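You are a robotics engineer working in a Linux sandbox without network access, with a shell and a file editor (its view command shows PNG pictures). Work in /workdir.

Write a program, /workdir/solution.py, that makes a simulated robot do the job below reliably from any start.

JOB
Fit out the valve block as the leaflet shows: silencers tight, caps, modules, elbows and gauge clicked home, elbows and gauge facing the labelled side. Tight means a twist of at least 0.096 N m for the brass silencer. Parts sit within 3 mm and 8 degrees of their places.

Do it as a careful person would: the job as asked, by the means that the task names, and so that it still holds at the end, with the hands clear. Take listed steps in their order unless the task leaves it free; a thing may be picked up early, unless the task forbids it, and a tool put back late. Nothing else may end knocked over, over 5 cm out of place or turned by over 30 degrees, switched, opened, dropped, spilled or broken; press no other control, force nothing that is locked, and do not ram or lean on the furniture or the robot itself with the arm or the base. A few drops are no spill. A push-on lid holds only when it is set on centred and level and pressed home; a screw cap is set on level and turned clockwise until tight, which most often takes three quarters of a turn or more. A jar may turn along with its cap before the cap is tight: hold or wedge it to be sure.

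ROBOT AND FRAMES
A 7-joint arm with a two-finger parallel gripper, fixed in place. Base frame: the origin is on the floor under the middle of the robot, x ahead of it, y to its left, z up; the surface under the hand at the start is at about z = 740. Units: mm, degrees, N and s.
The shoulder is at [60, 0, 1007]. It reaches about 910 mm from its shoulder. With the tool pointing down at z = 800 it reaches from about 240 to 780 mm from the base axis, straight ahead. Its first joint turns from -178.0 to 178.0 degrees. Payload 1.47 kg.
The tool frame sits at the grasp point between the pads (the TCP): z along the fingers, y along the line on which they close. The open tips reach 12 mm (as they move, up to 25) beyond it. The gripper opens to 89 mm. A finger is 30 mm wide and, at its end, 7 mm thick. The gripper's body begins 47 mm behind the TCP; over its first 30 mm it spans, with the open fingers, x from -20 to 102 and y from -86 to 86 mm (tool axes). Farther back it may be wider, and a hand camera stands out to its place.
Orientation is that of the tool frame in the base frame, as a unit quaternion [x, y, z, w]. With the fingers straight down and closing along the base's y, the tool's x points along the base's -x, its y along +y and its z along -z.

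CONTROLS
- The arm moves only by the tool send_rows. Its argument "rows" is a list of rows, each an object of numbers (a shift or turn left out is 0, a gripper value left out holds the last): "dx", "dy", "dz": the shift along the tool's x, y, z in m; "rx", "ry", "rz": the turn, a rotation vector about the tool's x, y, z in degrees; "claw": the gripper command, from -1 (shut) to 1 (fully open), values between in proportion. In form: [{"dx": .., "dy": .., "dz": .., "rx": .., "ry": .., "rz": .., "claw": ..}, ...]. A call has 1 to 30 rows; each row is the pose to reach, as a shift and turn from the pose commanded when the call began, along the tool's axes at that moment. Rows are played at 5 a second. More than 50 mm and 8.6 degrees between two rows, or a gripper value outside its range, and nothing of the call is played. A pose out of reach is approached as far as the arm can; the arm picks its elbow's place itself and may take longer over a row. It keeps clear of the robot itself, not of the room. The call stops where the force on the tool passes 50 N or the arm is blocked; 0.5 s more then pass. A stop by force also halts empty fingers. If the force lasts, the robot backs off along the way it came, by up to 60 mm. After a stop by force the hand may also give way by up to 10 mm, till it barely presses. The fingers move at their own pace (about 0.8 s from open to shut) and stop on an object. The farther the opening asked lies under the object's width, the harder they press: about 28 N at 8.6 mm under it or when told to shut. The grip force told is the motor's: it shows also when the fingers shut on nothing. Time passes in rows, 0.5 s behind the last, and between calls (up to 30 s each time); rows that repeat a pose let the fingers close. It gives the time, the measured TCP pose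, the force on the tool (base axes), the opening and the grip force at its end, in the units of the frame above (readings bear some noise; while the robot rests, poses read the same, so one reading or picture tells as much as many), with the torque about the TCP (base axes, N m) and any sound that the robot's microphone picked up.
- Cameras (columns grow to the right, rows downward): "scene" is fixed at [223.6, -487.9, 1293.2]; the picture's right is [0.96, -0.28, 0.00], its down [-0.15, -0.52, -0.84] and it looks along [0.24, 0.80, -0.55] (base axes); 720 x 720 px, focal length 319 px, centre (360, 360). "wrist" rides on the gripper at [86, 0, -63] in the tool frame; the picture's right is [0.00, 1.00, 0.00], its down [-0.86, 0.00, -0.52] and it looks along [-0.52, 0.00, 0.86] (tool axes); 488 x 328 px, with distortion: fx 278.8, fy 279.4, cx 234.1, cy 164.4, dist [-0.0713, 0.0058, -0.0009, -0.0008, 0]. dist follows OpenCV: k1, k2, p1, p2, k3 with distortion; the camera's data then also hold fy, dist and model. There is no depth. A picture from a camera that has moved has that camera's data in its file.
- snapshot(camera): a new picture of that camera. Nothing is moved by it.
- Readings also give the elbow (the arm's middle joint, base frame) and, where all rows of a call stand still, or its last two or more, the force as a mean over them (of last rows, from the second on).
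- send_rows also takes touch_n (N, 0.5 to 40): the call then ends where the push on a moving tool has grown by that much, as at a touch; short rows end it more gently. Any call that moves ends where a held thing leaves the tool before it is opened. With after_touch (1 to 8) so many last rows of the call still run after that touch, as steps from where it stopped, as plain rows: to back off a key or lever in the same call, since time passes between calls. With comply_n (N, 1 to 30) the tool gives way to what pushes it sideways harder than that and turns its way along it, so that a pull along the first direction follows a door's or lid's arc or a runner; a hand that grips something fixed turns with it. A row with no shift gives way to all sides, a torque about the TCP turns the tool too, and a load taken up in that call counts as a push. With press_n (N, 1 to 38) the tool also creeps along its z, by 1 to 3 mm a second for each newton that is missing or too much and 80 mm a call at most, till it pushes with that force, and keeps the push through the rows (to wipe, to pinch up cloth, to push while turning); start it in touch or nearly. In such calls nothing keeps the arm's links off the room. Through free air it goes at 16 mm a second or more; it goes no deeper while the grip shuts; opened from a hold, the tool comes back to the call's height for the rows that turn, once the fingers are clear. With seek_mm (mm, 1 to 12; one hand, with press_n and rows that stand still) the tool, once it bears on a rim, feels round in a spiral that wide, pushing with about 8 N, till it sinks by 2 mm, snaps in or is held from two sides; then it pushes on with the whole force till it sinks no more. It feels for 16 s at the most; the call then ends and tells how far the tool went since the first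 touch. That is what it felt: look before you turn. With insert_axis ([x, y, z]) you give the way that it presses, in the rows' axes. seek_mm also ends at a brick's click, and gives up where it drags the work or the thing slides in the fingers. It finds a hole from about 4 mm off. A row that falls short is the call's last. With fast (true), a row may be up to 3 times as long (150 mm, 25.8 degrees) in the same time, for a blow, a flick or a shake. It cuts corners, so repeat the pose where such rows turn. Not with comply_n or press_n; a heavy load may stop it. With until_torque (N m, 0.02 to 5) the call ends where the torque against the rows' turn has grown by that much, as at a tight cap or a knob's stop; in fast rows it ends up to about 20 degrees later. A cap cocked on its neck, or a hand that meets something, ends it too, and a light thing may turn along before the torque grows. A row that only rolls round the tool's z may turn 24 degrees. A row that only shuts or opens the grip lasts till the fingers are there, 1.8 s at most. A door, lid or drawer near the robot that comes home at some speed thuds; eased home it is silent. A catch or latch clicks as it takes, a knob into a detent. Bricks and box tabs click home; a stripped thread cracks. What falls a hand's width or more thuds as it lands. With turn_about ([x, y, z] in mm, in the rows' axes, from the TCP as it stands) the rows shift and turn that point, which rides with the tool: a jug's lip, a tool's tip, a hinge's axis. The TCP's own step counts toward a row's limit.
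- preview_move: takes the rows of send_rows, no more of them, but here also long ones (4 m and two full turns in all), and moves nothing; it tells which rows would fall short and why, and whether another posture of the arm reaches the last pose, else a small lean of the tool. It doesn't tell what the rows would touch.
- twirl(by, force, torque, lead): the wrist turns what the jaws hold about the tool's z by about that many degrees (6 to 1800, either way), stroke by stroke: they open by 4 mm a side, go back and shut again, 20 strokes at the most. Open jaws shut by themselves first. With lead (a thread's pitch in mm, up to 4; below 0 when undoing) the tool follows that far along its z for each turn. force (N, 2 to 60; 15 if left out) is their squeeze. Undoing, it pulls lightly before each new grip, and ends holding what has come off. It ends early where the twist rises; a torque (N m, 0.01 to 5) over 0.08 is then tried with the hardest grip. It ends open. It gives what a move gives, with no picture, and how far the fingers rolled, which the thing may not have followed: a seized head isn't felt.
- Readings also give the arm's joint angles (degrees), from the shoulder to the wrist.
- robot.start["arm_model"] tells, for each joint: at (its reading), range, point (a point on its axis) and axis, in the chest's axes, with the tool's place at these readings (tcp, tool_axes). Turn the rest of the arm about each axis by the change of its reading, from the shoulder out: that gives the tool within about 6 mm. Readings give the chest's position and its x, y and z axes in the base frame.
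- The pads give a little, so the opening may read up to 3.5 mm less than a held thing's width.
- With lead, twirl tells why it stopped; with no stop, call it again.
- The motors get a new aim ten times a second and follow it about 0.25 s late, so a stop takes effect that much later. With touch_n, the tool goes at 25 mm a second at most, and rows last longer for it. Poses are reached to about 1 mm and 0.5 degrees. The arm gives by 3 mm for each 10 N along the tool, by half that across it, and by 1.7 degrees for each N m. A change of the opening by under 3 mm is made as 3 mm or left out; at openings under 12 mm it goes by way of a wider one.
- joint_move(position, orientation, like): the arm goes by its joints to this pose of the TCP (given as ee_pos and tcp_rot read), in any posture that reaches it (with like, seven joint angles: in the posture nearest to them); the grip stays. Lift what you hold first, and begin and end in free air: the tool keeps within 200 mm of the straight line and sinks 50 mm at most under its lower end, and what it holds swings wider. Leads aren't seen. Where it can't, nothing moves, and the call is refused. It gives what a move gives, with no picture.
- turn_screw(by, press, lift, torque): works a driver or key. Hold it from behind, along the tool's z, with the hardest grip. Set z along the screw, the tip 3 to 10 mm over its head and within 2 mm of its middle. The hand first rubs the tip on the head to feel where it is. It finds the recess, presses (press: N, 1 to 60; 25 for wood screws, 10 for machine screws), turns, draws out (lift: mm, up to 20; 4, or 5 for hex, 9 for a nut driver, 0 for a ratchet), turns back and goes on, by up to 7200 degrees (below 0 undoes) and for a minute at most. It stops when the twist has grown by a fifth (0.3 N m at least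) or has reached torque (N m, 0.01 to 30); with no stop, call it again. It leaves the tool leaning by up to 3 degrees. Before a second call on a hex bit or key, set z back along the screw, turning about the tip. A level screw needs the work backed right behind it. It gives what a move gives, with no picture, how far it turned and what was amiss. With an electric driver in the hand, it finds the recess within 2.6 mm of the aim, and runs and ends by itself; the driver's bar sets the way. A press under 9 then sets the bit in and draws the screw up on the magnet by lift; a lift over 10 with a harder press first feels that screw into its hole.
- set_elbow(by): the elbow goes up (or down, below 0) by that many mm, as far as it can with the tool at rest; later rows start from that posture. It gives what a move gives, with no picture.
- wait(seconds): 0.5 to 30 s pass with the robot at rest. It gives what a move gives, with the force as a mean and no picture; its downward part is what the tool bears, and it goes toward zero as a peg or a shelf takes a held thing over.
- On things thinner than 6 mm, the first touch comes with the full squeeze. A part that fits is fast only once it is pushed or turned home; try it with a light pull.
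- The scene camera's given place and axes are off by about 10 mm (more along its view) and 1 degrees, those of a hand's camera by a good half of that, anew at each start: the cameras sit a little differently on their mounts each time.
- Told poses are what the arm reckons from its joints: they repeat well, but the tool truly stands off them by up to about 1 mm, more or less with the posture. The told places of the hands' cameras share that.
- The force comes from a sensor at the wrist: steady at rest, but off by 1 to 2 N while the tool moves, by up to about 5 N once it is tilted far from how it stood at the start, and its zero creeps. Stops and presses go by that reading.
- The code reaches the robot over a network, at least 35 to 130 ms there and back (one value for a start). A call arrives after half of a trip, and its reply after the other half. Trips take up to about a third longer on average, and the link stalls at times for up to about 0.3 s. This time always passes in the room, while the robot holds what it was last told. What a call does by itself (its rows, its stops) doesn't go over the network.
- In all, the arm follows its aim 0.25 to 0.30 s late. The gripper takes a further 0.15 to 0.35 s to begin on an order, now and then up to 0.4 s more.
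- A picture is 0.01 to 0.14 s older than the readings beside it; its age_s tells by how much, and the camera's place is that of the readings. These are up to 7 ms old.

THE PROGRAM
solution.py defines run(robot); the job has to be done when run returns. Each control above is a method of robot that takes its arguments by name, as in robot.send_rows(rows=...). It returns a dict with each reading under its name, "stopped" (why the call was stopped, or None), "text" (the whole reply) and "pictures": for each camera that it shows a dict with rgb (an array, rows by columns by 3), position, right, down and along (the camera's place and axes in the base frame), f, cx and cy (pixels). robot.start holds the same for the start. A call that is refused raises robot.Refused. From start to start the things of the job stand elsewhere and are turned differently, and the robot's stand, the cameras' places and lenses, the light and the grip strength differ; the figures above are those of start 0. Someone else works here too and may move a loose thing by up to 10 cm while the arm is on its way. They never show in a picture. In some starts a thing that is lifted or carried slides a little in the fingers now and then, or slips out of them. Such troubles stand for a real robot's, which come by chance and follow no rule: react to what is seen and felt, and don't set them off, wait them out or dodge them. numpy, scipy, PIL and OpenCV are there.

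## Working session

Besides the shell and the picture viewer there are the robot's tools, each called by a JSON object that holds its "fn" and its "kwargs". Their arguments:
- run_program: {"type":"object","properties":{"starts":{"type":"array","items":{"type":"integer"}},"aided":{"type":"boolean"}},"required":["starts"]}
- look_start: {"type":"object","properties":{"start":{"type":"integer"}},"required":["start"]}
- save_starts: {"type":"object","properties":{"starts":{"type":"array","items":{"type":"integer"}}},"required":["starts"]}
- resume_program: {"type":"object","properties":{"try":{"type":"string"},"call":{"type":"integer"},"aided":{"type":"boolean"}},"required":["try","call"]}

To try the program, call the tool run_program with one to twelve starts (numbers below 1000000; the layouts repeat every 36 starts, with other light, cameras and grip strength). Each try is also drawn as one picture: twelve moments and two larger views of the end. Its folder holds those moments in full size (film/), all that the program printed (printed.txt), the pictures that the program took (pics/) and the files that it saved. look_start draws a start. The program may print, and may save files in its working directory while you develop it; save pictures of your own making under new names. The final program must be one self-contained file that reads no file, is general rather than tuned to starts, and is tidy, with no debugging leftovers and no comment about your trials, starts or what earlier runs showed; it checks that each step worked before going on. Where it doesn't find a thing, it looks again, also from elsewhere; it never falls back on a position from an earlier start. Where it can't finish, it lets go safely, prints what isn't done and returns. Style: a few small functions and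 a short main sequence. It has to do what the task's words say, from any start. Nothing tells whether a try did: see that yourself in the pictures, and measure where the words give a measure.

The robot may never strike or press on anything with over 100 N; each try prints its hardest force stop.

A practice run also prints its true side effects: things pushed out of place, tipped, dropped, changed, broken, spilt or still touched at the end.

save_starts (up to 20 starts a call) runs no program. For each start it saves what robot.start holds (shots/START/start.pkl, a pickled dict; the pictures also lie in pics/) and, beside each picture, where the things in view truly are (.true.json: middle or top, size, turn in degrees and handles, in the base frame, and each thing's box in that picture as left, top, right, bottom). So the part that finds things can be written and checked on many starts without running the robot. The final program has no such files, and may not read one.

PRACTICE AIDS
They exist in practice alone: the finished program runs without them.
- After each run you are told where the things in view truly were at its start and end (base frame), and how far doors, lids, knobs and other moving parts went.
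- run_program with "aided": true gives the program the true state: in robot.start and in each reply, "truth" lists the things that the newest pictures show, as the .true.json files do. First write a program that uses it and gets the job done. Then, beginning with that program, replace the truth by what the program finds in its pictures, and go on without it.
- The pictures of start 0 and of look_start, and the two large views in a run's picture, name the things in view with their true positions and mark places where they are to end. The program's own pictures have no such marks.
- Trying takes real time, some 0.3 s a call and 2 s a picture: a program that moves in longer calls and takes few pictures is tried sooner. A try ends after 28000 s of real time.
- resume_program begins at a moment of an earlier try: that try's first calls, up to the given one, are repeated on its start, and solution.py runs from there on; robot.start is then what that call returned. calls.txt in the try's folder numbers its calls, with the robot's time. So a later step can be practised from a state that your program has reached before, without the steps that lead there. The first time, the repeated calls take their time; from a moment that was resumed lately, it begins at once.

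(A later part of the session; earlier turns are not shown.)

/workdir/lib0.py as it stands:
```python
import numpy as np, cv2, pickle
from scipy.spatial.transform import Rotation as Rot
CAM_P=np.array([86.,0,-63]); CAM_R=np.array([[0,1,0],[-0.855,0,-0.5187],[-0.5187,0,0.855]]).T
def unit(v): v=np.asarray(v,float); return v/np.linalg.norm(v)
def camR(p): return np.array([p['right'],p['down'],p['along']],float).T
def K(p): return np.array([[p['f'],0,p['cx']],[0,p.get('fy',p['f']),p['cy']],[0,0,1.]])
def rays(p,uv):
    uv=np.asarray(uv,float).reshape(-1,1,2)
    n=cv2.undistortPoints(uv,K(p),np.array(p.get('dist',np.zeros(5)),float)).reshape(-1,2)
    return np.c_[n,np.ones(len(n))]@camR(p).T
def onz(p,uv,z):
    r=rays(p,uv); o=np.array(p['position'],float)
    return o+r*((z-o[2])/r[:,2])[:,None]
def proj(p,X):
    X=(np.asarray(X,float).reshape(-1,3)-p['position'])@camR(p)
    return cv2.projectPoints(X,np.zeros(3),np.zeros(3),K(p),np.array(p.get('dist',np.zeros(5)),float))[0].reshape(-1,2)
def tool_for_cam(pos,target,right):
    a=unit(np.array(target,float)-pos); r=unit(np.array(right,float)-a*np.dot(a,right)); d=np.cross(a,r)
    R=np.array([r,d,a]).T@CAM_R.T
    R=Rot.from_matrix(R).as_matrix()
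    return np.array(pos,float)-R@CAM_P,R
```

View /workdir/tmp/a.png

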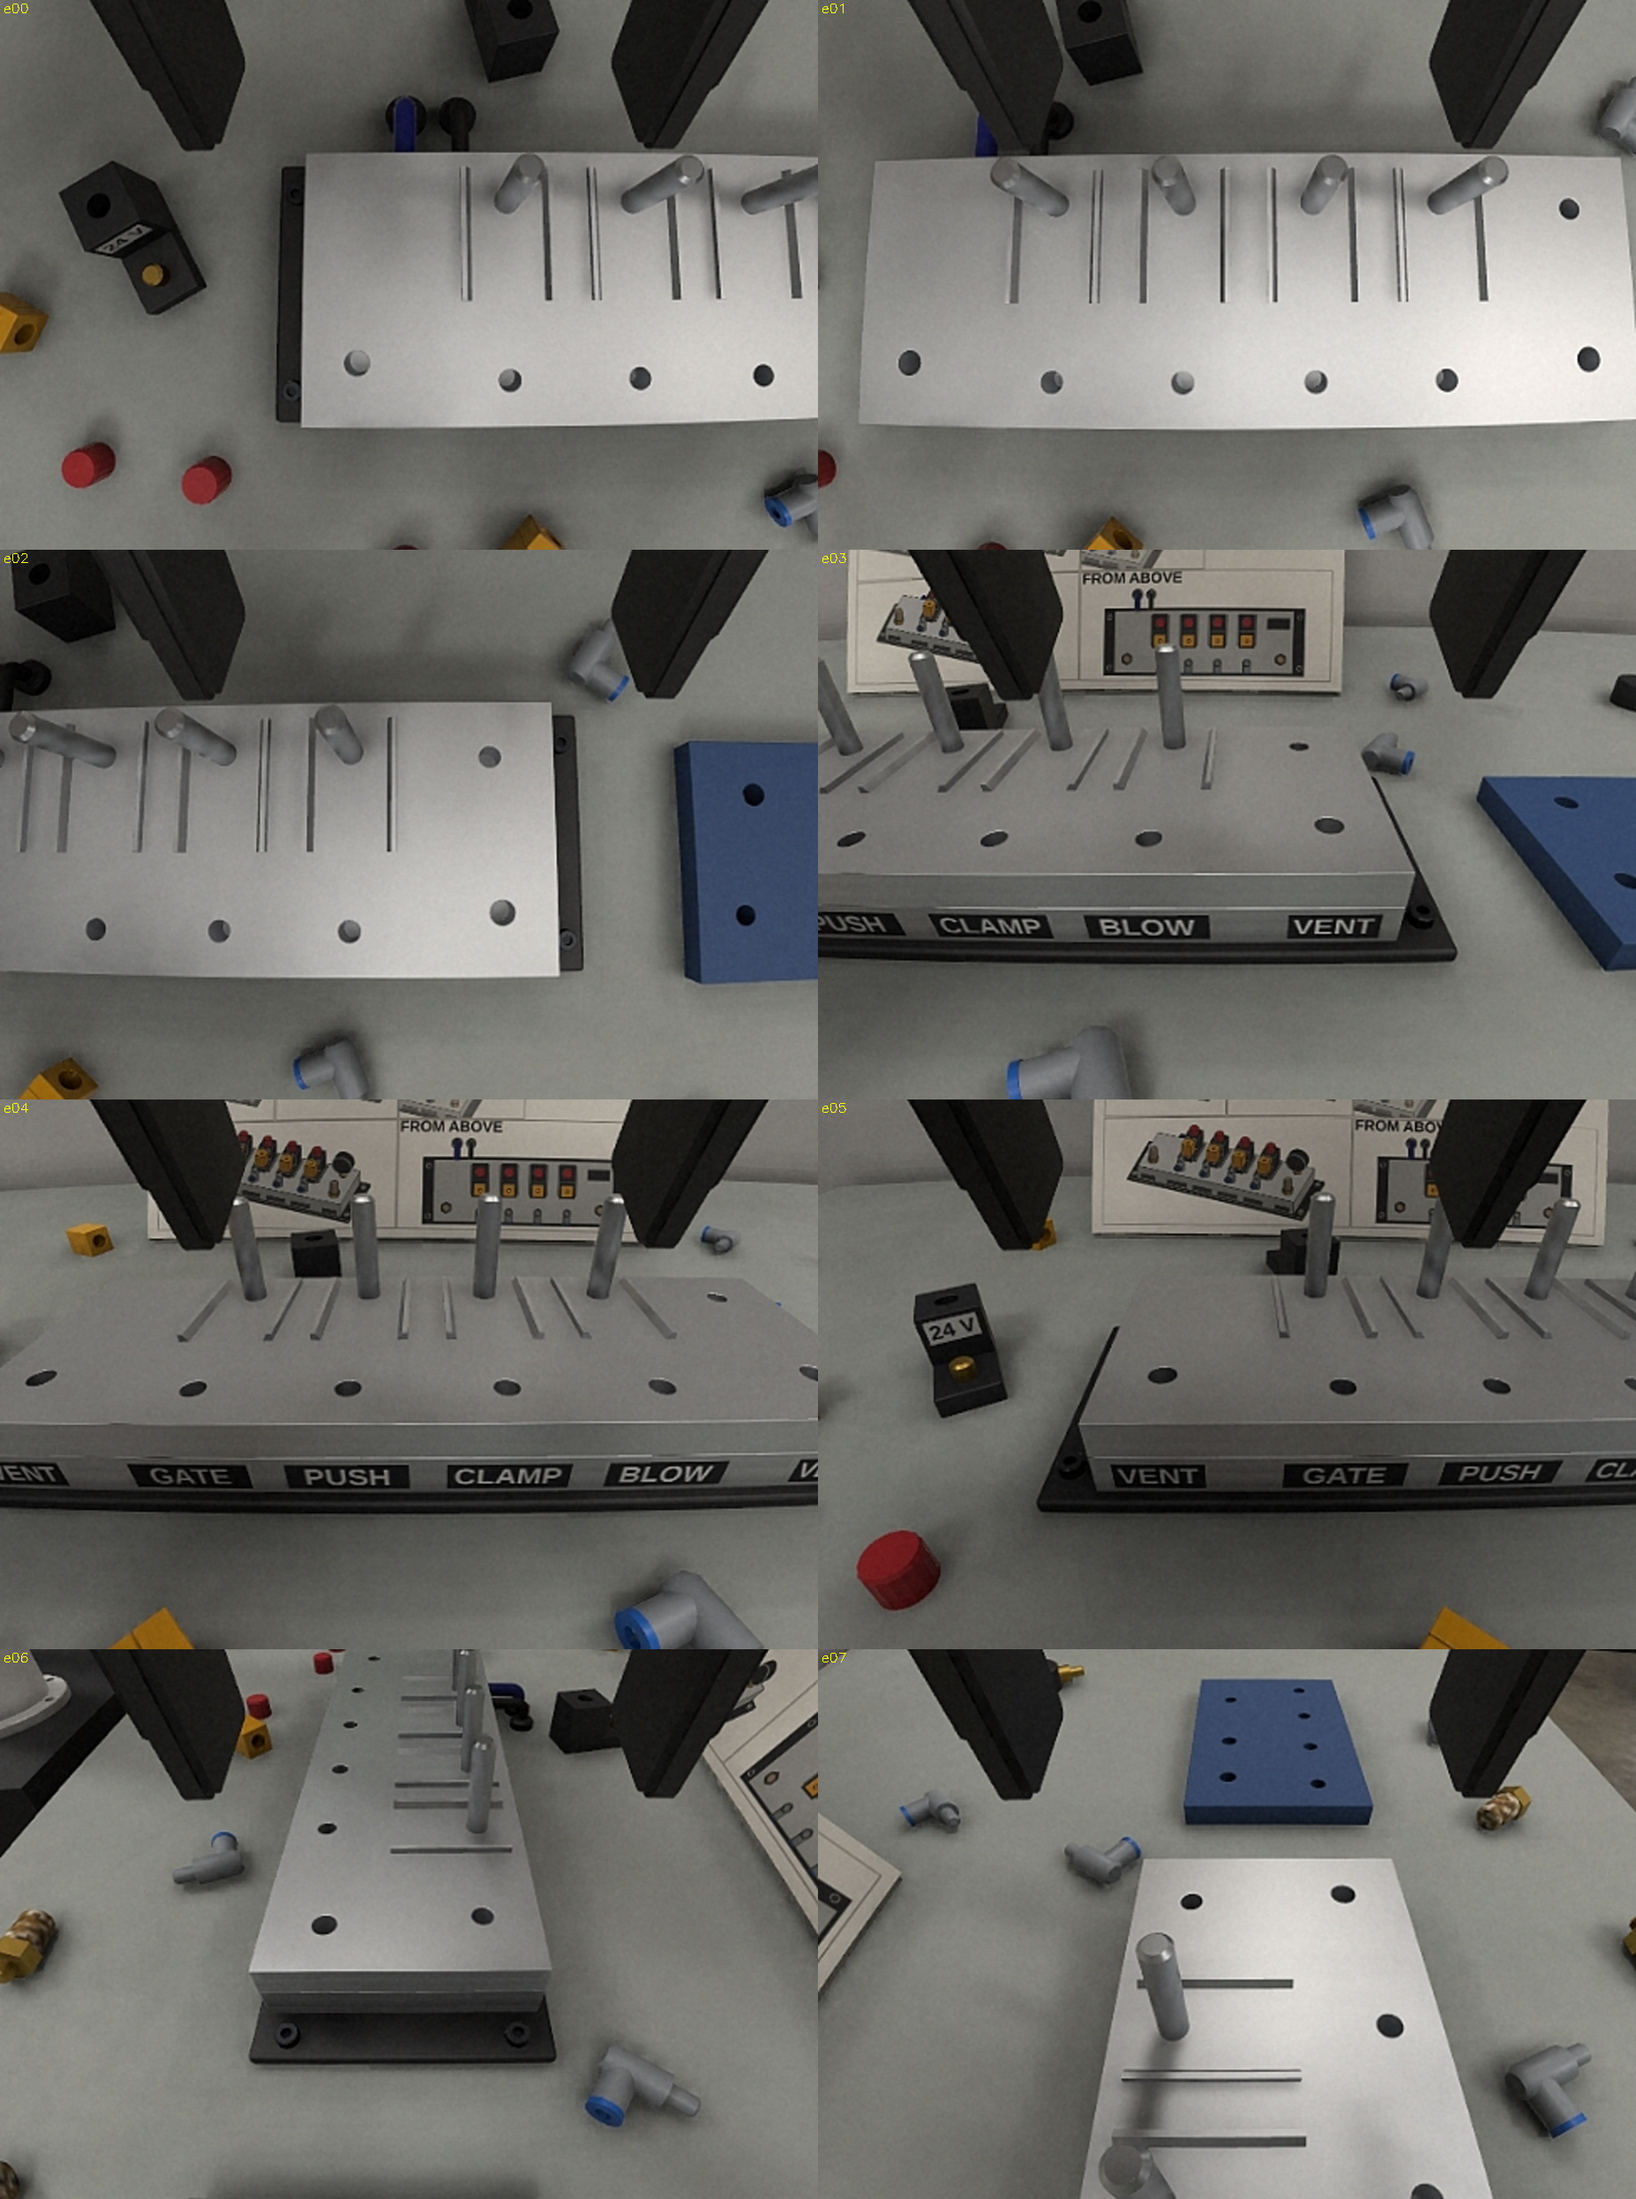

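View /workdir/tmp/b.png

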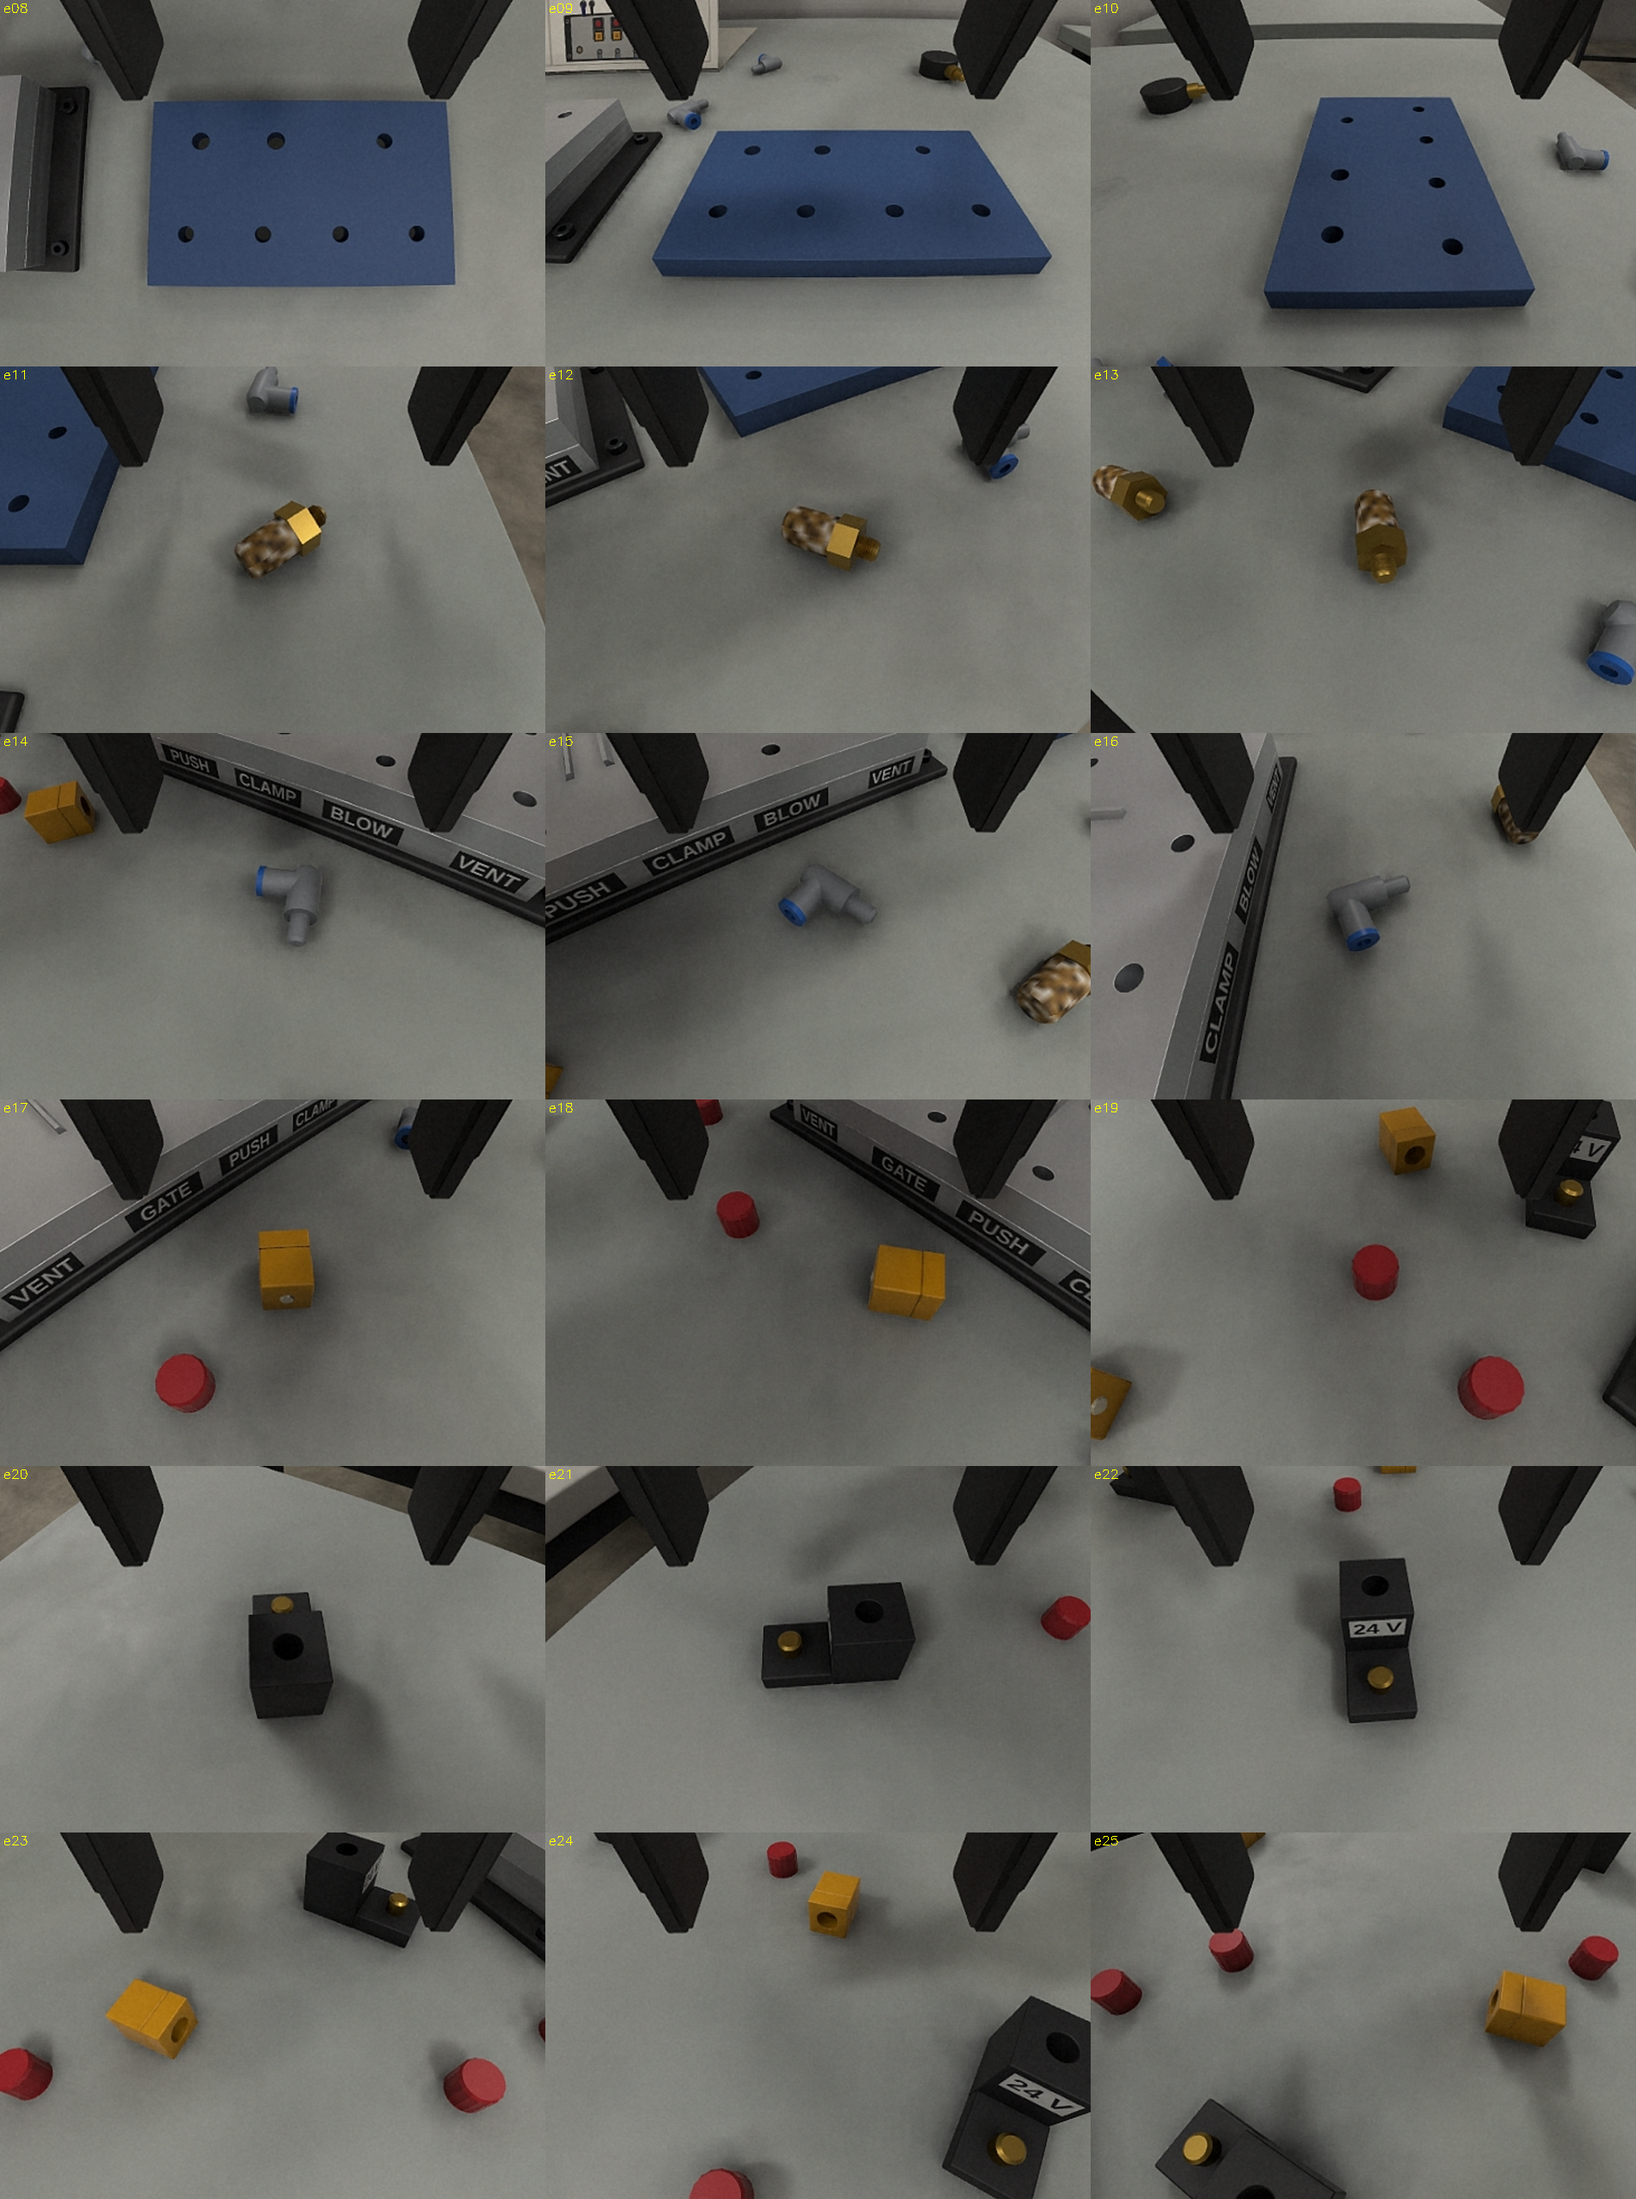

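```bash
cd /workdir; cat > ba0.py <<'EOF'
from lib0 import *
from scipy.optimize import least_squares
from scipy.ndimage import map_coordinates
np.set_printoptions(precision=2,suppress=True,linewidth=160)
for s in range(20):
    d=pickle.load(open(f'shots/{s}/start.pkl','rb'));p=d['pictures']['wrist']
    R=Rot.from_quat(d['tcp_rot']).as_matrix()
    print(s,R.T@(p['position']-d['ee_pos']),Rot.from_matrix(CAM_R.T@R.T@camR(p)).as_rotvec(degrees=True),p['f'],p['fy'],p['cx'],p['cy'],p['dist'],d['grip_width'])
L=pickle.load(open('runs/005_start2/log.pkl','rb'))
print(L[0][1].keys())
# initial from picture 1
p=L[1][2]
sc=1652/1854*1.9
def px(x,y,col,row): return (487-(x-col*826)/sc, 327-(y-row*555.25)/sc)
H=onz(p,[px(x,y,1,0) for x,y in [(918,367),(1062,386),(1194,386),(1328,385),(1461,384),(1603,363),(1584,211)]],772)
print(H)
def ellipse(p,X,r):
    c=proj(p,X)[0]
    if not(12<c[0]<476 and 12<c[1]<316): return None
    g=cv2.cvtColor(p['rgb'],cv2.COLOR_RGB2GRAY).astype(np.float32)
    a=np.linspace(0,2*np.pi,48,endpoint=False)
    ring=proj(p,X+r*np.c_[np.cos(a),np.sin(a),0*a])-c
    gb=cv2.GaussianBlur(g,(0,0),0.7)
    def S(c,k): q=c+ring*k; return map_coordinates(gb,[q[:,1],q[:,0]],order=1)
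    best=max(((np.mean(np.clip(S(c+[dx,dy],1.3)-S(c+[dx,dy],0.7),-20,25)),dx,dy) for dx in range(-14,15) for dy in range(-14,15)))
    if best[0]<15: return None
    c=c+best[1:]
    ks=np.linspace(0.6,1.5,46)
    P=np.array([S(c,k) for k in ks]); G=np.gradient(P,axis=0)
    k=ks[G.argmax(0)]
    pts=c+ring*k[:,None]
    e=cv2.fitEllipse(pts.astype(np.float32))
    return np.array(e[0]),max(e[1])/np.linalg.norm(ring,axis=1).max()*r
obs=[]
for i in range(8):
    for j,X in enumerate(H):
        e=ellipse(L[i][2],X,4.5)
        if e is not None: obs.append((i,j,e[0],e[1]))
def cam(p,x):
    q=dict(p); R=camR(p); q['position']=p['position']+R@x[:3]; R=R@Rot.from_rotvec(x[3:6],degrees=True).as_matrix()
    q['right'],q['down'],q['along']=R.T; q['f']=p['f']*(1+x[6]/100);q['fy']=p['fy']*(1+x[6]/100);q['cx']=p['cx']+x[7];q['cy']=p['cy']+x[8]; return q
def res(x):
    P=x[9:].reshape(-1,3)
    return np.r_[np.concatenate([proj(cam(L[i][2],x),P[j])[0]-uv for i,j,uv,_ in obs]),x[6:9]*w]
for w in (100,0.1):
  s=least_squares(res,np.r_[np.zeros(9),H.ravel()],loss='soft_l1',f_scale=0.5)
  print(s.x[:9]);print(s.x[9:].reshape(-1,3)); print(np.sqrt(np.mean(s.fun**2)))
for o,r in zip(obs,s.fun[:-3].reshape(-1,2)): print(o[:2],round(o[3],2),r,end=' | ')
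EOF
python3 ba0.py
```

```text
0 [ 85.8  -0.1 -62.4] [-0.   -0.02  0.07] 278.8 279.4 234.1 164.4 [-0.07  0.01 -0.   -0.    0.  ] 88.9
1 [ 86.2  -0.4 -62. ] [ 0.04  0.03 -0.01] 278.8 279.4 234.1 164.4 [-0.07  0.01 -0.   -0.    0.  ] 88.9
2 [ 86.4  -0.1 -62.3] [ 0.03  0.02 -0.1 ] 278.8 279.4 234.1 164.4 [-0.07  0.01 -0.   -0.    0.  ] 88.9
3 [ 86.5    0.02 -62.3 ] [ 0.17 -0.06  0.01] 278.8 279.4 234.1 164.4 [-0.07  0.01 -0.   -0.    0.  ] 88.8
4 [ 86.3  -0.3 -62.4] [ 0.03 -0.03 -0.01] 278.8 279.4 234.1 164.4 [-0.07  0.01 -0.   -0.    0.  ] 89.0
5 [ 85.8   0.1 -61.9] [ 0.18  0.09 -0.02] 278.8 279.4 234.1 164.4 [-0.07  0.01 -0.   -0.    0.  ] 88.8
6 [ 86.5   0.3 -62. ] [ 0.13 -0.02  0.  ] 278.8 279.4 234.1 164.4 [-0.07  0.01 -0.   -0.    0.  ] 88.8
7 [ 86.4    0.32 -61.9 ] [0.03 0.02 0.05] 278.8 279.4 234.1 164.4 [-0.07  0.01 -0.   -0.    0.  ] 88.7
8 [ 86.2   0.5 -62.1] [ 0.14 -0.02  0.07] 278.8 279.4 234.1 164.4 [-0.07  0.01 -0.   -0.    0.  ] 88.8
9 [ 85.1   0.1 -60.6] [ 0.22  0.06 -0.04] 278.8 279.4 234.1 164.4 [-0.07  0.01 -0.   -0.    0.  ] 88.8
10 [ 86.2    0.23 -62.1 ] [ 0.11  0.09 -0.01] 278.8 279.4 234.1 164.4 [-0.07  0.01 -0.   -0.    0.  ] 88.8
11 [ 86.2   -0.03 -62.  ] [ 0.07 -0.07  0.06] 278.8 279.4 234.1 164.4 [-0.07  0.01 -0.   -0.    0.  ] 88.7
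12 [ 86.1   0.  -62.2] [ 0.11 -0.04 -0.03] 278.8 279.4 234.1 164.4 [-0.07  0.01 -0.   -0.    0.  ] 88.7
13 [ 86.67  -0.62 -62.17] [ 0.09 -0.04 -0.04] 278.8 279.4 234.1 164.4 [-0.07  0.01 -0.   -0.    0.  ] 88.8
14 [ 86.5   0.6 -62. ] [ 0.06 -0.04  0.  ] 278.8 279.4 234.1 164.4 [-0.07  0.01 -0.   -0.    0.  ] 89.0
15 [ 86.6   0.  -62.1] [ 0.04 -0.08  0.01] 278.8 279.4 234.1 164.4 [-0.07  0.01 -0.   -0.    0.  ] 88.8
16 [ 86.6   0.  -62.4] [ 0.23  0.04 -0.1 ] 278.8 279.4 234.1 164.4 [-0.07  0.01 -0.   -0.    0.  ] 88.8
17 [ 86.    -0.16 -62.2 ] [-0.    0.03  0.  ] 278.8 279.4 234.1 164.4 [-0.07  0.01 -0.   -0.    0.  ] 88.8
18 [ 86.3   0.2 -62.2] [ 0.   -0.02 -0.01] 278.8 279.4 234.1 164.4 [-0.07  0.01 -0.   -0.    0.  ] 88.8
19 [ 86.3   0.2 -62.3] [ 0.07  0.06 -0.02] 278.8 279.4 234.1 164.4 [-0.07  0.01 -0.   -0.    0.  ] 88.8
dict_keys(['stopped', 'text', 't', 'ee_pos', 'tcp_rot', 'force', 'mean force', 'wrist_torque', 'grip_width', 'grip_force', 'joint angles', 'elbow', 'chest position', 'chest axes', 'pictures'])
[[ 411.89   -9.3   772.  ]
 [ 405.29  -71.56  772.  ]
 [ 405.81 -125.12  772.  ]
 [ 406.25 -178.56  772.  ]
 [ 406.22 -232.53  772.  ]
 [ 413.78 -293.93  772.  ]
 [ 478.   -290.38  772.  ]]
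[ 0.82 -2.35  3.07  0.65 -0.03  0.37 -0.   -0.   -0.  ]
[[ 409.77  -12.32  775.12]
 [ 402.76  -72.42  775.14]
 [ 402.74 -124.39  775.14]
 [ 402.7  -176.48  775.16]
 [ 402.72 -228.42  775.  ]
 [ 409.71 -288.5   774.98]
 [ 471.65 -284.59  775.05]]
2.3229216403846644
[ 0.78 -2.43  3.72  0.95 -0.04  0.38 -0.33 -0.13 -1.65]
[[ 409.84  -12.33  775.16]
 [ 402.81  -72.43  775.16]
 [ 402.8  -124.4   775.19]
 [ 402.75 -176.51  775.22]
 [ 402.75 -228.42  775.05]
 [ 409.75 -288.5   775.06]
 [ 471.67 -284.55  775.11]]
2.320246672509061
(0, 0) 10.62 [ 0.54 -0.28] | (0, 1) 9.29 [ 0.17 -0.16] | (0, 2) 9.26 [ 0.25 -0.03] | (0, 3) 8.96 [-0.02 -0.16] | (1, 0) 10.43 [ 0.42 -0.03] | (1, 1) 9.49 [0.34 0.11] | (1, 2) 9.19 [0.46 0.2 ] | (1, 3) 9.39 [ 0.2  -0.01] | (1, 4) 9.41 [0.37 0.15] | (1, 5) 10.33 [0.26 0.13] | (1, 6) 9.13 [0.1  0.26] | (2, 2) 9.21 [ 0.05 -0.  ] | (2, 3) 9.14 [ 0.11 -0.02] | (2, 4) 9.27 [ 0.21 -0.02] | (2, 5) 10.37 [-0.08 -0.1 ] | (2, 6) 9.38 [ 0.1  -0.08] | (3, 2) 9.31 [-0.05 -0.2 ] | (3, 3) 9.18 [-0.03 -0.1 ] | (3, 4) 9.15 [ 0.07 -0.05] | (3, 5) 10.49 [0.02 0.18] | (3, 6) 8.38 [-0.21 -0.29] | (4, 0) 10.37 [-0.53 -0.04] | (4, 1) 9.11 [-0.18 -0.29] | (4, 2) 9.0 [-0.06  0.08] | (4, 3) 8.8 [-0.16  0.18] | (4, 4) 8.92 [-0.18  0.04] | (4, 6) 8.91 [-0.08  0.16] | (5, 0) 10.12 [-0.29 -0.01] | (5, 1) 9.06 [-0.43 -0.1 ] | (5, 2) 9.01 [-0.56  0.15] | (6, 0) 9.24 [-0.07 -0.06] | (6, 1) 9.39 [-4.64 20.54] | (6, 2) 8.5 [ 0.06 -0.2 ] | (6, 3) 8.26 [-0.22 -0.18] | (6, 4) 8.66 [ 0.07 -0.16] | (6, 5) 9.94 [ 0.11 -0.13] | (6, 6) 8.52 [-0.05  0.11] | (7, 4) 9.19 [0.02 0.29] | (7, 5) 10.22 [-0.04  0.07] | (7, 6) 9.04 [-0.13  0.04] | 
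```

```bash
cd /workdir; cat > devhead.py <<'EOF'
import numpy as np, cv2, pickle, time
from scipy.spatial.transform import Rotation as Rot
np.set_printoptions(precision=2,suppress=True,linewidth=200)
CAM_P=np.array([86.,0,-63]); CAM_R=np.array([[0,1,0],[-0.855,0,-0.5187],[-0.5187,0,0.855]]).T
def unit(v): v=np.asarray(v,float); return v/np.linalg.norm(v)
def Rdown(yaw,pitch=0):
    return (Rot.from_euler('z',yaw,degrees=True)*Rot.from_euler('y',180-pitch,degrees=True)).as_matrix()
class A:
    def __init__(s,robot):
        s.robot=robot; s.log=[]; s.r=robot.start
        if 'ee_pos' not in s.r: s.r=robot.wait(seconds=0.5)
    @property
    def p(s): return np.array(s.r['ee_pos'])
    @property
    def R(s): return Rot.from_quat(s.r['tcp_rot']).as_matrix()
    def show(s,tag=''):
        r=s.r; extra=[l for l in r['text'].split('\n') if l.split(':')[0] not in ('t','ee_pos','tcp_rot','force','wrist_torque','grip_width','grip_force','joint angles','elbow','chest position','chest axes','mean force')]
        print(tag,'t',r['t'],r['ee_pos'],'F',r['force'],'T',r['wrist_torque'],'w',r['grip_width'],r['grip_force'],r['stopped'],extra)
    def jm(s,p,R,**k):
        s.r=s.robot.joint_move(position=list(map(float,p)),orientation=Rot.from_matrix(R).as_quat().tolist(),**k); return s.r
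    def rows(s,rows,**k):
        s.r=s.robot.send_rows(rows=rows,**k); return s.r
    def go(s,p,R=None,step=30,hold=1,claw=None,**k):
        R0=s.R; d=R0.T@(np.array(p,float)-s.p); w=np.zeros(3) if R is None else Rot.from_matrix(R0.T@R).as_rotvec(degrees=True)
        n=int(max(1,np.ceil(np.linalg.norm(d)/step),np.ceil(np.linalg.norm(w)/8)))
        rows=[dict(zip(('dx','dy','dz','rx','ry','rz'),map(float,np.r_[d/1000,w]*min(1,(i+1)/n)))) for i in range(n+hold)]
        if claw is not None: rows[0]['claw']=claw
        return s.rows(rows,**k)
    def by(s,d,**k): return s.go(s.p+d,**k)
    def grip(s,w): return s.rows([{'claw':float(np.clip(w/44.5-1,-1,1))}])
    def snap(s,name,cam='wrist'):
        q=s.robot.snapshot(camera=cam); s.log.append((name,{k:v for k,v in s.r.items() if k!='pictures'},q['pictures'][cam])); return q
    def wait(s,t=0.5): s.r=s.robot.wait(seconds=t); return s.r
    def save(s): pickle.dump(s.log,open('log.pkl','wb'))
    def look(s,name,target,yaw,pitch,dist):
        R=Rdown(yaw,pitch); s.jm(np.array(target,float)-R@CAM_R[:,2]*dist-R@CAM_P,R); s.wait(); s.snap(name)
EOF
cat devhead.py - > solution.py <<'EOF'
def run(robot):
    a=A(robot)
    try:
        c=robot.start['pictures']['scene']
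        a.jm((450,-300,1000),Rdown(0)); a.show('jm')
        for yaw in (-90,-45,0): a.look('gauge',(642,-585,750),yaw,15,150); a.show('g')
        a.jm((450,-300,1000),Rdown(0))
        t0=time.time()
        a.go((330,200,800),Rdown(0)); a.show('go'); print(a.r.keys(), a.r['pictures'].keys(),time.time()-t0)
        a.go((330,250,800),Rdown(0)); a.show('go')
        a.go((330,250,800),Rdown(0)); a.show('go')
        for w in (89,60,45,35,25,18,12,0):
            a.go((330,250,772)); a.grip(w); a.show('grip %d'%w); a.snap('w%d'%w)
            a.go((330,250,745),step=1.0,hold=0,touch_n=3); a.show('  touch'); a.wait(); a.show('  rest'); print('   ',a.r['mean force'])
        a.go((330,250,900))
        P=np.array(c['position'])+230*np.array(c['along'])
        h=np.degrees(np.arctan2(c['along'][1],c['along'][0]))
        a.jm((400,-300,1200),Rdown(0))
        for w in (0,30,89):
          a.grip(w)
          for yaw in (h-90,h-180):
            a.jm(P+[0,0,40],Rdown(yaw)); a.wait(); a.snap('side','scene'); a.show('side')
    finally: a.save()
EOF
```

```text
(no output)
```

{"fn": "run_program", "kwargs": {"starts": [2]}}

```text
start 2: the program crashed; ended at 2 s after 2 calls; force stops 0; side effects: none; picture: runs/006_start2/film.png
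truly, at the start (base frame, mm): valve coil middle [462.0, 92.0, 757.0], turned -61.0 degrees; valve coil middle [576.0, -77.0, 757.0], turned 104.0 degrees; valve coil middle [588.0, 322.0, 757.0], turned 101.0 degrees; valve coil middle [380.0, 365.0, 757.0], turned -146.0 degrees; brass silencer middle [257.0, -277.0, 749.0], turned -178.0 degrees; brass silencer middle [291.0, -387.0, 749.0], turned 126.0 degrees; coil cap middle [455.0, 272.0, 747.0], turned 59.0 degrees; coil cap middle [359.0, 119.0, 747.0], turned -9.0 degrees; coil cap middle [314.0, -29.0, 747.0], turned 26.0 degrees; coil cap middle [354.0, 61.0, 747.0], turned 26.0 degrees; indicator module middle [252.0, 156.0, 750.0], turned -55.0 degrees; indicator module middle [426.0, 163.0, 750.0], turned 64.0 degrees; indicator module middle [321.0, -85.0, 750.0], turned 138.0 degrees; indicator module middle [646.0, 127.0, 750.0], turned 66.0 degrees; air elbow middle [641.0, -386.0, 747.0], turned 44.0 degrees; air elbow middle [331.0, -218.0, 747.0], turned 111.0 degrees
truly, at the end (base frame, mm): valve coil middle [462.0, 92.0, 757.0], turned -61.0 degrees; valve coil middle [576.0, -77.0, 757.0], turned 104.0 degrees; valve coil middle [588.0, 322.0, 757.0], turned 101.0 degrees; valve coil middle [380.0, 365.0, 757.0], turned -146.0 degrees; brass silencer middle [257.0, -277.0, 749.0], turned -178.0 degrees; brass silencer middle [291.0, -387.0, 749.0], turned 126.0 degrees; coil cap middle [455.0, 272.0, 747.0], turned 59.0 degrees; coil cap middle [359.0, 119.0, 747.0], turned -9.0 degrees; coil cap middle [314.0, -29.0, 747.0], turned 26.0 degrees; coil cap middle [354.0, 61.0, 747.0], turned 26.0 degrees; indicator module middle [252.0, 156.0, 750.0], turned -55.0 degrees; indicator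 module middle [426.0, 163.0, 750.0], turned 64.0 degrees; indicator module middle [321.0, -85.0, 750.0], turned 138.0 degrees; indicator module middle [646.0, 127.0, 750.0], turned 66.0 degrees; air elbow middle [641.0, -386.0, 747.0], turned 44.0 degrees; air elbow middle [331.0, -218.0, 747.0], turned 111.0 degrees
jm t 2.0 [449.9, -300.0, 1000.9] F [0.1, -0.4, 0.2] T [0.05, 0.02, -0.01] w 88.9 0.0 None []
Traceback (most recent call last):
  File "solution.py", line 42, in run
    for yaw in (-90,-45,0): a.look('gauge',(642,-585,750),yaw,15,150); a.show('g')
                            ~~~~~~^^^^^^^^^^^^^^^^^^^^^^^^^^^^^^^^^^^
  File "solution.py", line 36, in look
    R=Rdown(yaw,pitch); s.jm(np.array(target,float)-R@CAM_R[:,2]*dist-R@CAM_P,R); s.wait(); s.snap(name)
                        ~~~~^^^^^^^^^^^^^^^^^^^^^^^^^^^^^^^^^^^^^^^^^^^^^^^^^^^^
  File "solution.py", line 20, in jm
    s.r=s.robot.joint_move(position=list(map(float,p)),orientation=Rot.from_matrix(R).as_quat().tolist(),**k); return s.r
        ~~~~~~~~~~~~~~~~~~^^^^^^^^^^^^^^^^^^^^^^^^^^^^^^^^^^^^^^^^^^^^^^^^^^^^^^^^^^^^^^^^^^^^^^^^^^^^^^^^^^^
Refused: it found no way there; nothing moved
```

```bash
cd /workdir; cat > k0.py <<'EOF'
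from lib0 import *
import json
np.set_printoptions(precision=2,suppress=True,linewidth=160)
def fk(m,q):
    R=np.eye(3);t=np.zeros(3);P=[]
    for a,p,d in zip(m['axis'],m['point'],np.radians(np.array(q)-m['at'])):
        p=np.array(p);P.append(R@p+t);r=Rot.from_rotvec(unit(a)*d).as_matrix(); t=R@(p-r@p)+t; R=R@r
    return R@m['tcp']+t,R@np.array(m['tool_axes']).T,np.array(P)
for s in (0,2,9):
    m=pickle.load(open(f'shots/{s}/start.pkl','rb'))['arm_model']
    p,R,P=fk(m,np.zeros(7)); print(p,R.ravel(),P.ravel(),m['range'])
L=pickle.load(open('runs/005_start2/log.pkl','rb'))
m=pickle.load(open(f'shots/2/start.pkl','rb'))['arm_model']
for n,r,pic in L[::3]:
    p,R,P=fk(m,r['joint angles']); Rt=Rot.from_quat(r['tcp_rot']).as_matrix()
    print(p+r['chest position']-r['ee_pos'],Rot.from_matrix(R.T@Rt).as_rotvec(degrees=True),Rt.T@(pic['position']-r['ee_pos']),Rot.from_matrix(CAM_R.T@Rt.T@camR(pic)).as_rotvec(degrees=True))
from collections import defaultdict
D=defaultdict(list)
for s in range(20):
    d=pickle.load(open(f'shots/{s}/start.pkl','rb'))
    print(s,d['chest position'],end=';')
    for x in json.load(open(f'shots/{s}/pics/000_scene.true.json'))['things']:
        D[x['name']].append(round(np.hypot(x['centre'][0]-60,x['centre'][1])))
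print()
for k,v in D.items(): print(k,sorted(v)[:8],sorted(v)[-12:])
EOF
python3 k0.py
sed -i 's/for yaw in (-90,-45,0): a.look(.gauge.,(642,-585,750),yaw,15,150)/for yaw in (-60,-30): a.look("gauge",(642,-585,750),yaw,35,150)/' solution.py
```

```text
[-41.07   0.03 882.32] [-1.  0. -0. -0. -1.  0. -0.  0.  1.] [ 60.     0.     0.    60.     0.     0.    59.99  -0.02 293.05 112.45  -0.01 293.    34.89   0.04 635.5   34.89   0.04 635.5  -41.1    0.01 732.52] [[-175.0, 175.0], [-116.0, 118.0], [-175.0, 175.0], [-3.0, 181.0], [-175.0, 175.0], [-95.0, 178.0], [-175.0, 175.0]]
[-41.17   0.   882.36] [-1.  0.  0. -0. -1. -0.  0. -0.  1.] [ 60.     0.     0.    60.     0.     0.    59.99  -0.02 293.01 112.42   0.01 292.99  34.87  -0.03 635.52  34.87  -0.03 635.52 -41.18   0.02 732.56] [[-175.0, 175.0], [-116.0, 118.0], [-175.0, 175.0], [-3.0, 181.0], [-175.0, 175.0], [-95.0, 178.0], [-175.0, 175.0]]
[-40.88   0.   882.35] [-1.  0.  0. -0. -1.  0.  0.  0.  1.] [ 60.     0.     0.    60.     0.     0.    59.99   0.03 293.04 112.56   0.02 293.    35.07   0.03 635.47  35.07   0.03 635.47 -40.87   0.01 732.55] [[-175.0, 175.0], [-116.0, 118.0], [-175.0, 175.0], [-3.0, 181.0], [-175.0, 175.0], [-95.0, 178.0], [-175.0, 175.0]]
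[-0.13 -0.12 -0.28] [ 0.07  0.01 -0.11] [ 86.05  -0.2  -62.42] [-0.06  0.07 -0.04]
[ 0.26 -0.16 -0.2 ] [ 0.05  0.04 -0.12] [ 86.53  -0.3  -62.12] [0.01 0.12 0.01]
[-0.27  0.44 -0.39] [ 0.01  0.   -0.  ] [ 86.3    0.3  -62.16] [ 0.15  0.   -0.19]
[-0.22 -0.25 -0.4 ] [ 0.02 -0.06 -0.17] [ 86.6   -0.4  -62.34] [0.09 0.07 0.02]
[-0.09 -0.09 -0.25] [ 0.13 -0.02 -0.14] [ 86.22  -0.33 -62.3 ] [ 0.06  0.12 -0.01]
[ 0.09  0.38 -0.39] [-0.02 -0.09  0.03] [ 86.33  -0.15 -62.29] [ 0.1   0.08 -0.1 ]
[-0.4  -0.46 -0.33] [-0.03  0.02 -0.04] [ 86.64   0.13 -62.07] [-0.03 -0.01 -0.11]
[0.08 0.57 0.3 ] [0.06 0.09 0.12] [ 86.47  -0.12 -62.08] [ 0.07  0.15 -0.09]
[-0.34 -0.2  -0.44] [ 0.05 -0.03 -0.11] [ 86.42   0.24 -62.29] [ 0.06  0.   -0.18]
0 [-0.0, 0.0, 1006.9];1 [0.1, -0.1, 1007.0];2 [0.1, -0.0, 1006.9];3 [-0.0, -0.1, 1006.9];4 [-0.2, 0.0, 1007.1];5 [0.0, 0.1, 1006.8];6 [-0.1, -0.1, 1006.9];7 [0.0, -0.0, 1007.1];8 [0.1, -0.1, 1006.9];9 [0.0, 0.0, 1007.0];10 [0.0, -0.1, 1006.9];11 [-0.1, 0.1, 1007.1];12 [0.2, -0.1, 1007.1];13 [0.1, -0.1, 1007.2];14 [-0.1, -0.0, 1007.0];15 [-0.0, -0.0, 1007.0];16 [-0.0, -0.0, 1007.0];17 [0.0, 0.0, 1006.9];18 [-0.1, -0.2, 1006.9];19 [0.1, -0.1, 1007.0];
valve coil [274, 283, 300, 310, 315, 319, 337, 346] [711, 713, 735, 737, 753, 754, 774, 781, 798, 808, 811, 864]
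brass silencer [257, 273, 340, 340, 354, 359, 360, 365] [629, 637, 640, 650, 653, 675, 677, 678, 696, 725, 767, 769]
coil cap [178, 231, 233, 238, 240, 256, 284, 293] [639, 642, 660, 662, 665, 666, 672, 672, 687, 709, 715, 787]
indicator module [167, 204, 225, 247, 250, 251, 274, 292] [602, 607, 615, 630, 635, 652, 680, 690, 698, 699, 701, 740]
air elbow [252, 273, 291, 296, 311, 315, 324, 338] [645, 657, 659, 668, 675, 691, 698, 713, 719, 721, 727, 781]
pressure gauge [658] [658]
leaflet [819] [819]
```

{"fn": "run_program", "kwargs": {"starts": [2]}}

```text
start 2: the program crashed; ended at 26 s after 15 calls; force stops 0; side effects: none; picture: runs/007_start2/film.png
truly, at the start (base frame, mm): valve coil middle [462.0, 92.0, 757.0], turned -61.0 degrees; valve coil middle [576.0, -77.0, 757.0], turned 104.0 degrees; valve coil middle [588.0, 322.0, 757.0], turned 101.0 degrees; valve coil middle [380.0, 365.0, 757.0], turned -146.0 degrees; brass silencer middle [257.0, -277.0, 749.0], turned -178.0 degrees; brass silencer middle [291.0, -387.0, 749.0], turned 126.0 degrees; coil cap middle [455.0, 272.0, 747.0], turned 59.0 degrees; coil cap middle [359.0, 119.0, 747.0], turned -9.0 degrees; coil cap middle [314.0, -29.0, 747.0], turned 26.0 degrees; coil cap middle [354.0, 61.0, 747.0], turned 26.0 degrees; indicator module middle [252.0, 156.0, 750.0], turned -55.0 degrees; indicator module middle [426.0, 163.0, 750.0], turned 64.0 degrees; indicator module middle [321.0, -85.0, 750.0], turned 138.0 degrees; indicator module middle [646.0, 127.0, 750.0], turned 66.0 degrees; air elbow middle [641.0, -386.0, 747.0], turned 44.0 degrees; air elbow middle [331.0, -218.0, 747.0], turned 111.0 degrees
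truly, at the end (base frame, mm): valve coil middle [462.0, 92.0, 757.0], turned -61.0 degrees; valve coil middle [576.0, -77.0, 757.0], turned 104.0 degrees; valve coil middle [588.0, 322.0, 757.0], turned 101.0 degrees; valve coil middle [380.0, 365.0, 757.0], turned -146.0 degrees; brass silencer middle [257.0, -277.0, 749.0], turned -178.0 degrees; brass silencer middle [291.0, -387.0, 749.0], turned 126.0 degrees; coil cap middle [359.0, 119.0, 747.0], turned -9.0 degrees; coil cap middle [314.0, -29.0, 747.0], turned 26.0 degrees; coil cap middle [354.0, 61.0, 747.0], turned 26.0 degrees; indicator module middle [252.0, 156.0, 750.0], turned -55.0 degrees; indicator module middle [426.0, 163.0, 750.0], turned 64.0 degrees; indicator module middle [321.0, -85.0, 750.0], turned 138.0 degrees; indicator module middle [646.0, 127.0, 750.0], turned 66.0 degrees; air elbow middle [641.0, -386.0, 747.0], turned 44.0 degrees; air elbow middle [331.0, -218.0, 747.0], turned 111.0 degrees; air elbow middle [528.0, -347.0, 747.0], turned -125.0 degrees
000.9] F [0.1, -0.4, 0.2] T [0.05, 0.02, -0.01] w 88.9 0.0 None []
g t 9.9 [626.0, -558.4, 808.2] F [0.2, -0.1, 0.0] T [0.02, 0.03, -0.01] w 88.9 0.0 None []
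g t 16.8 [615.9, -569.8, 808.0] F [0.3, 0.3, 0.4] T [-0.04, 0.06, -0.04] w 88.9 0.0 None []
go t 22.9 [345.9, 140.0, 824.9] F [0.0, 0.1, 0.1] T [0.0, 0.0, 0.01] w 88.9 0.1 None ["out of reach, approached as far as the arm can: row 17 (row 17: the arm would meet the robot's body; short by 8.0 mm and 0.0 degrees)", "joints allow a turn about the tool's z of: [0.0, -360.0]"]
dict_keys(['stopped', 'text', 't', 'ee_pos', 'tcp_rot', 'force', 'wrist_torque', 'grip_width', 'grip_force', 'joint angles', 'elbow', 'out of reach, approached as far as the arm can', "joints allow a turn about the tool's z of", 'chest position', 'chest axes', 'pictures']) dict_keys([]) 5.869297981262207
go t 23.7 [345.9, 140.8, 823.9] F [0.1, -0.1, 0.2] T [0.01, 0.02, 0.0] w 88.9 0.1 None ["out of reach, approached as far as the arm can: row 1 (row 1: the arm would meet the robot's body; short by 27.0 mm and 0.0 degrees)", "joints allow a turn about the tool's z of: [0.0, -360.0]"]
go t 24.5 [346.4, 142.0, 824.0] F [0.2, -0.2, 0.6] T [0.02, 0.03, 0.0] w 88.9 0.0 None ["out of reach, approached as far as the arm can: row 1 (row 1: the arm would meet the robot's body; short by 27.0 mm and 0.0 degrees)", "joints allow a turn about the tool's z of: [0.0, -360.0]"]
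grip 89 t 26.0 [346.0, 144.8, 822.8] F [0.4, -0.2, 0.2] T [0.03, 0.06, 0.0] w 88.9 0.1 None ["joints allow a turn about the tool's z of: [0.0, -360.0]"]
Traceback (most recent call last):
  File "solution.py", line 50, in run
    a.go((330,250,745),step=1.0,hold=0,touch_n=3); a.show('  touch'); a.wait(); a.show('  rest'); print('   ',a.r['mean force'])
    ~~~~^^^^^^^^^^^^^^^^^^^^^^^^^^^^^^^^^^^^^^^^^
  File "solution.py", line 28, in go
    return s.rows(rows,**k)
           ~~~~~~^^^^^^^^^^
  File "solution.py", line 22, in rows
    s.r=s.robot.send_rows(rows=rows,**k); return s.r
        ~~~~~~~~~~~~~~~~~^^^^^^^^^^^^^^^
Refused: the rows must be a list of 1 to 30 entries
```

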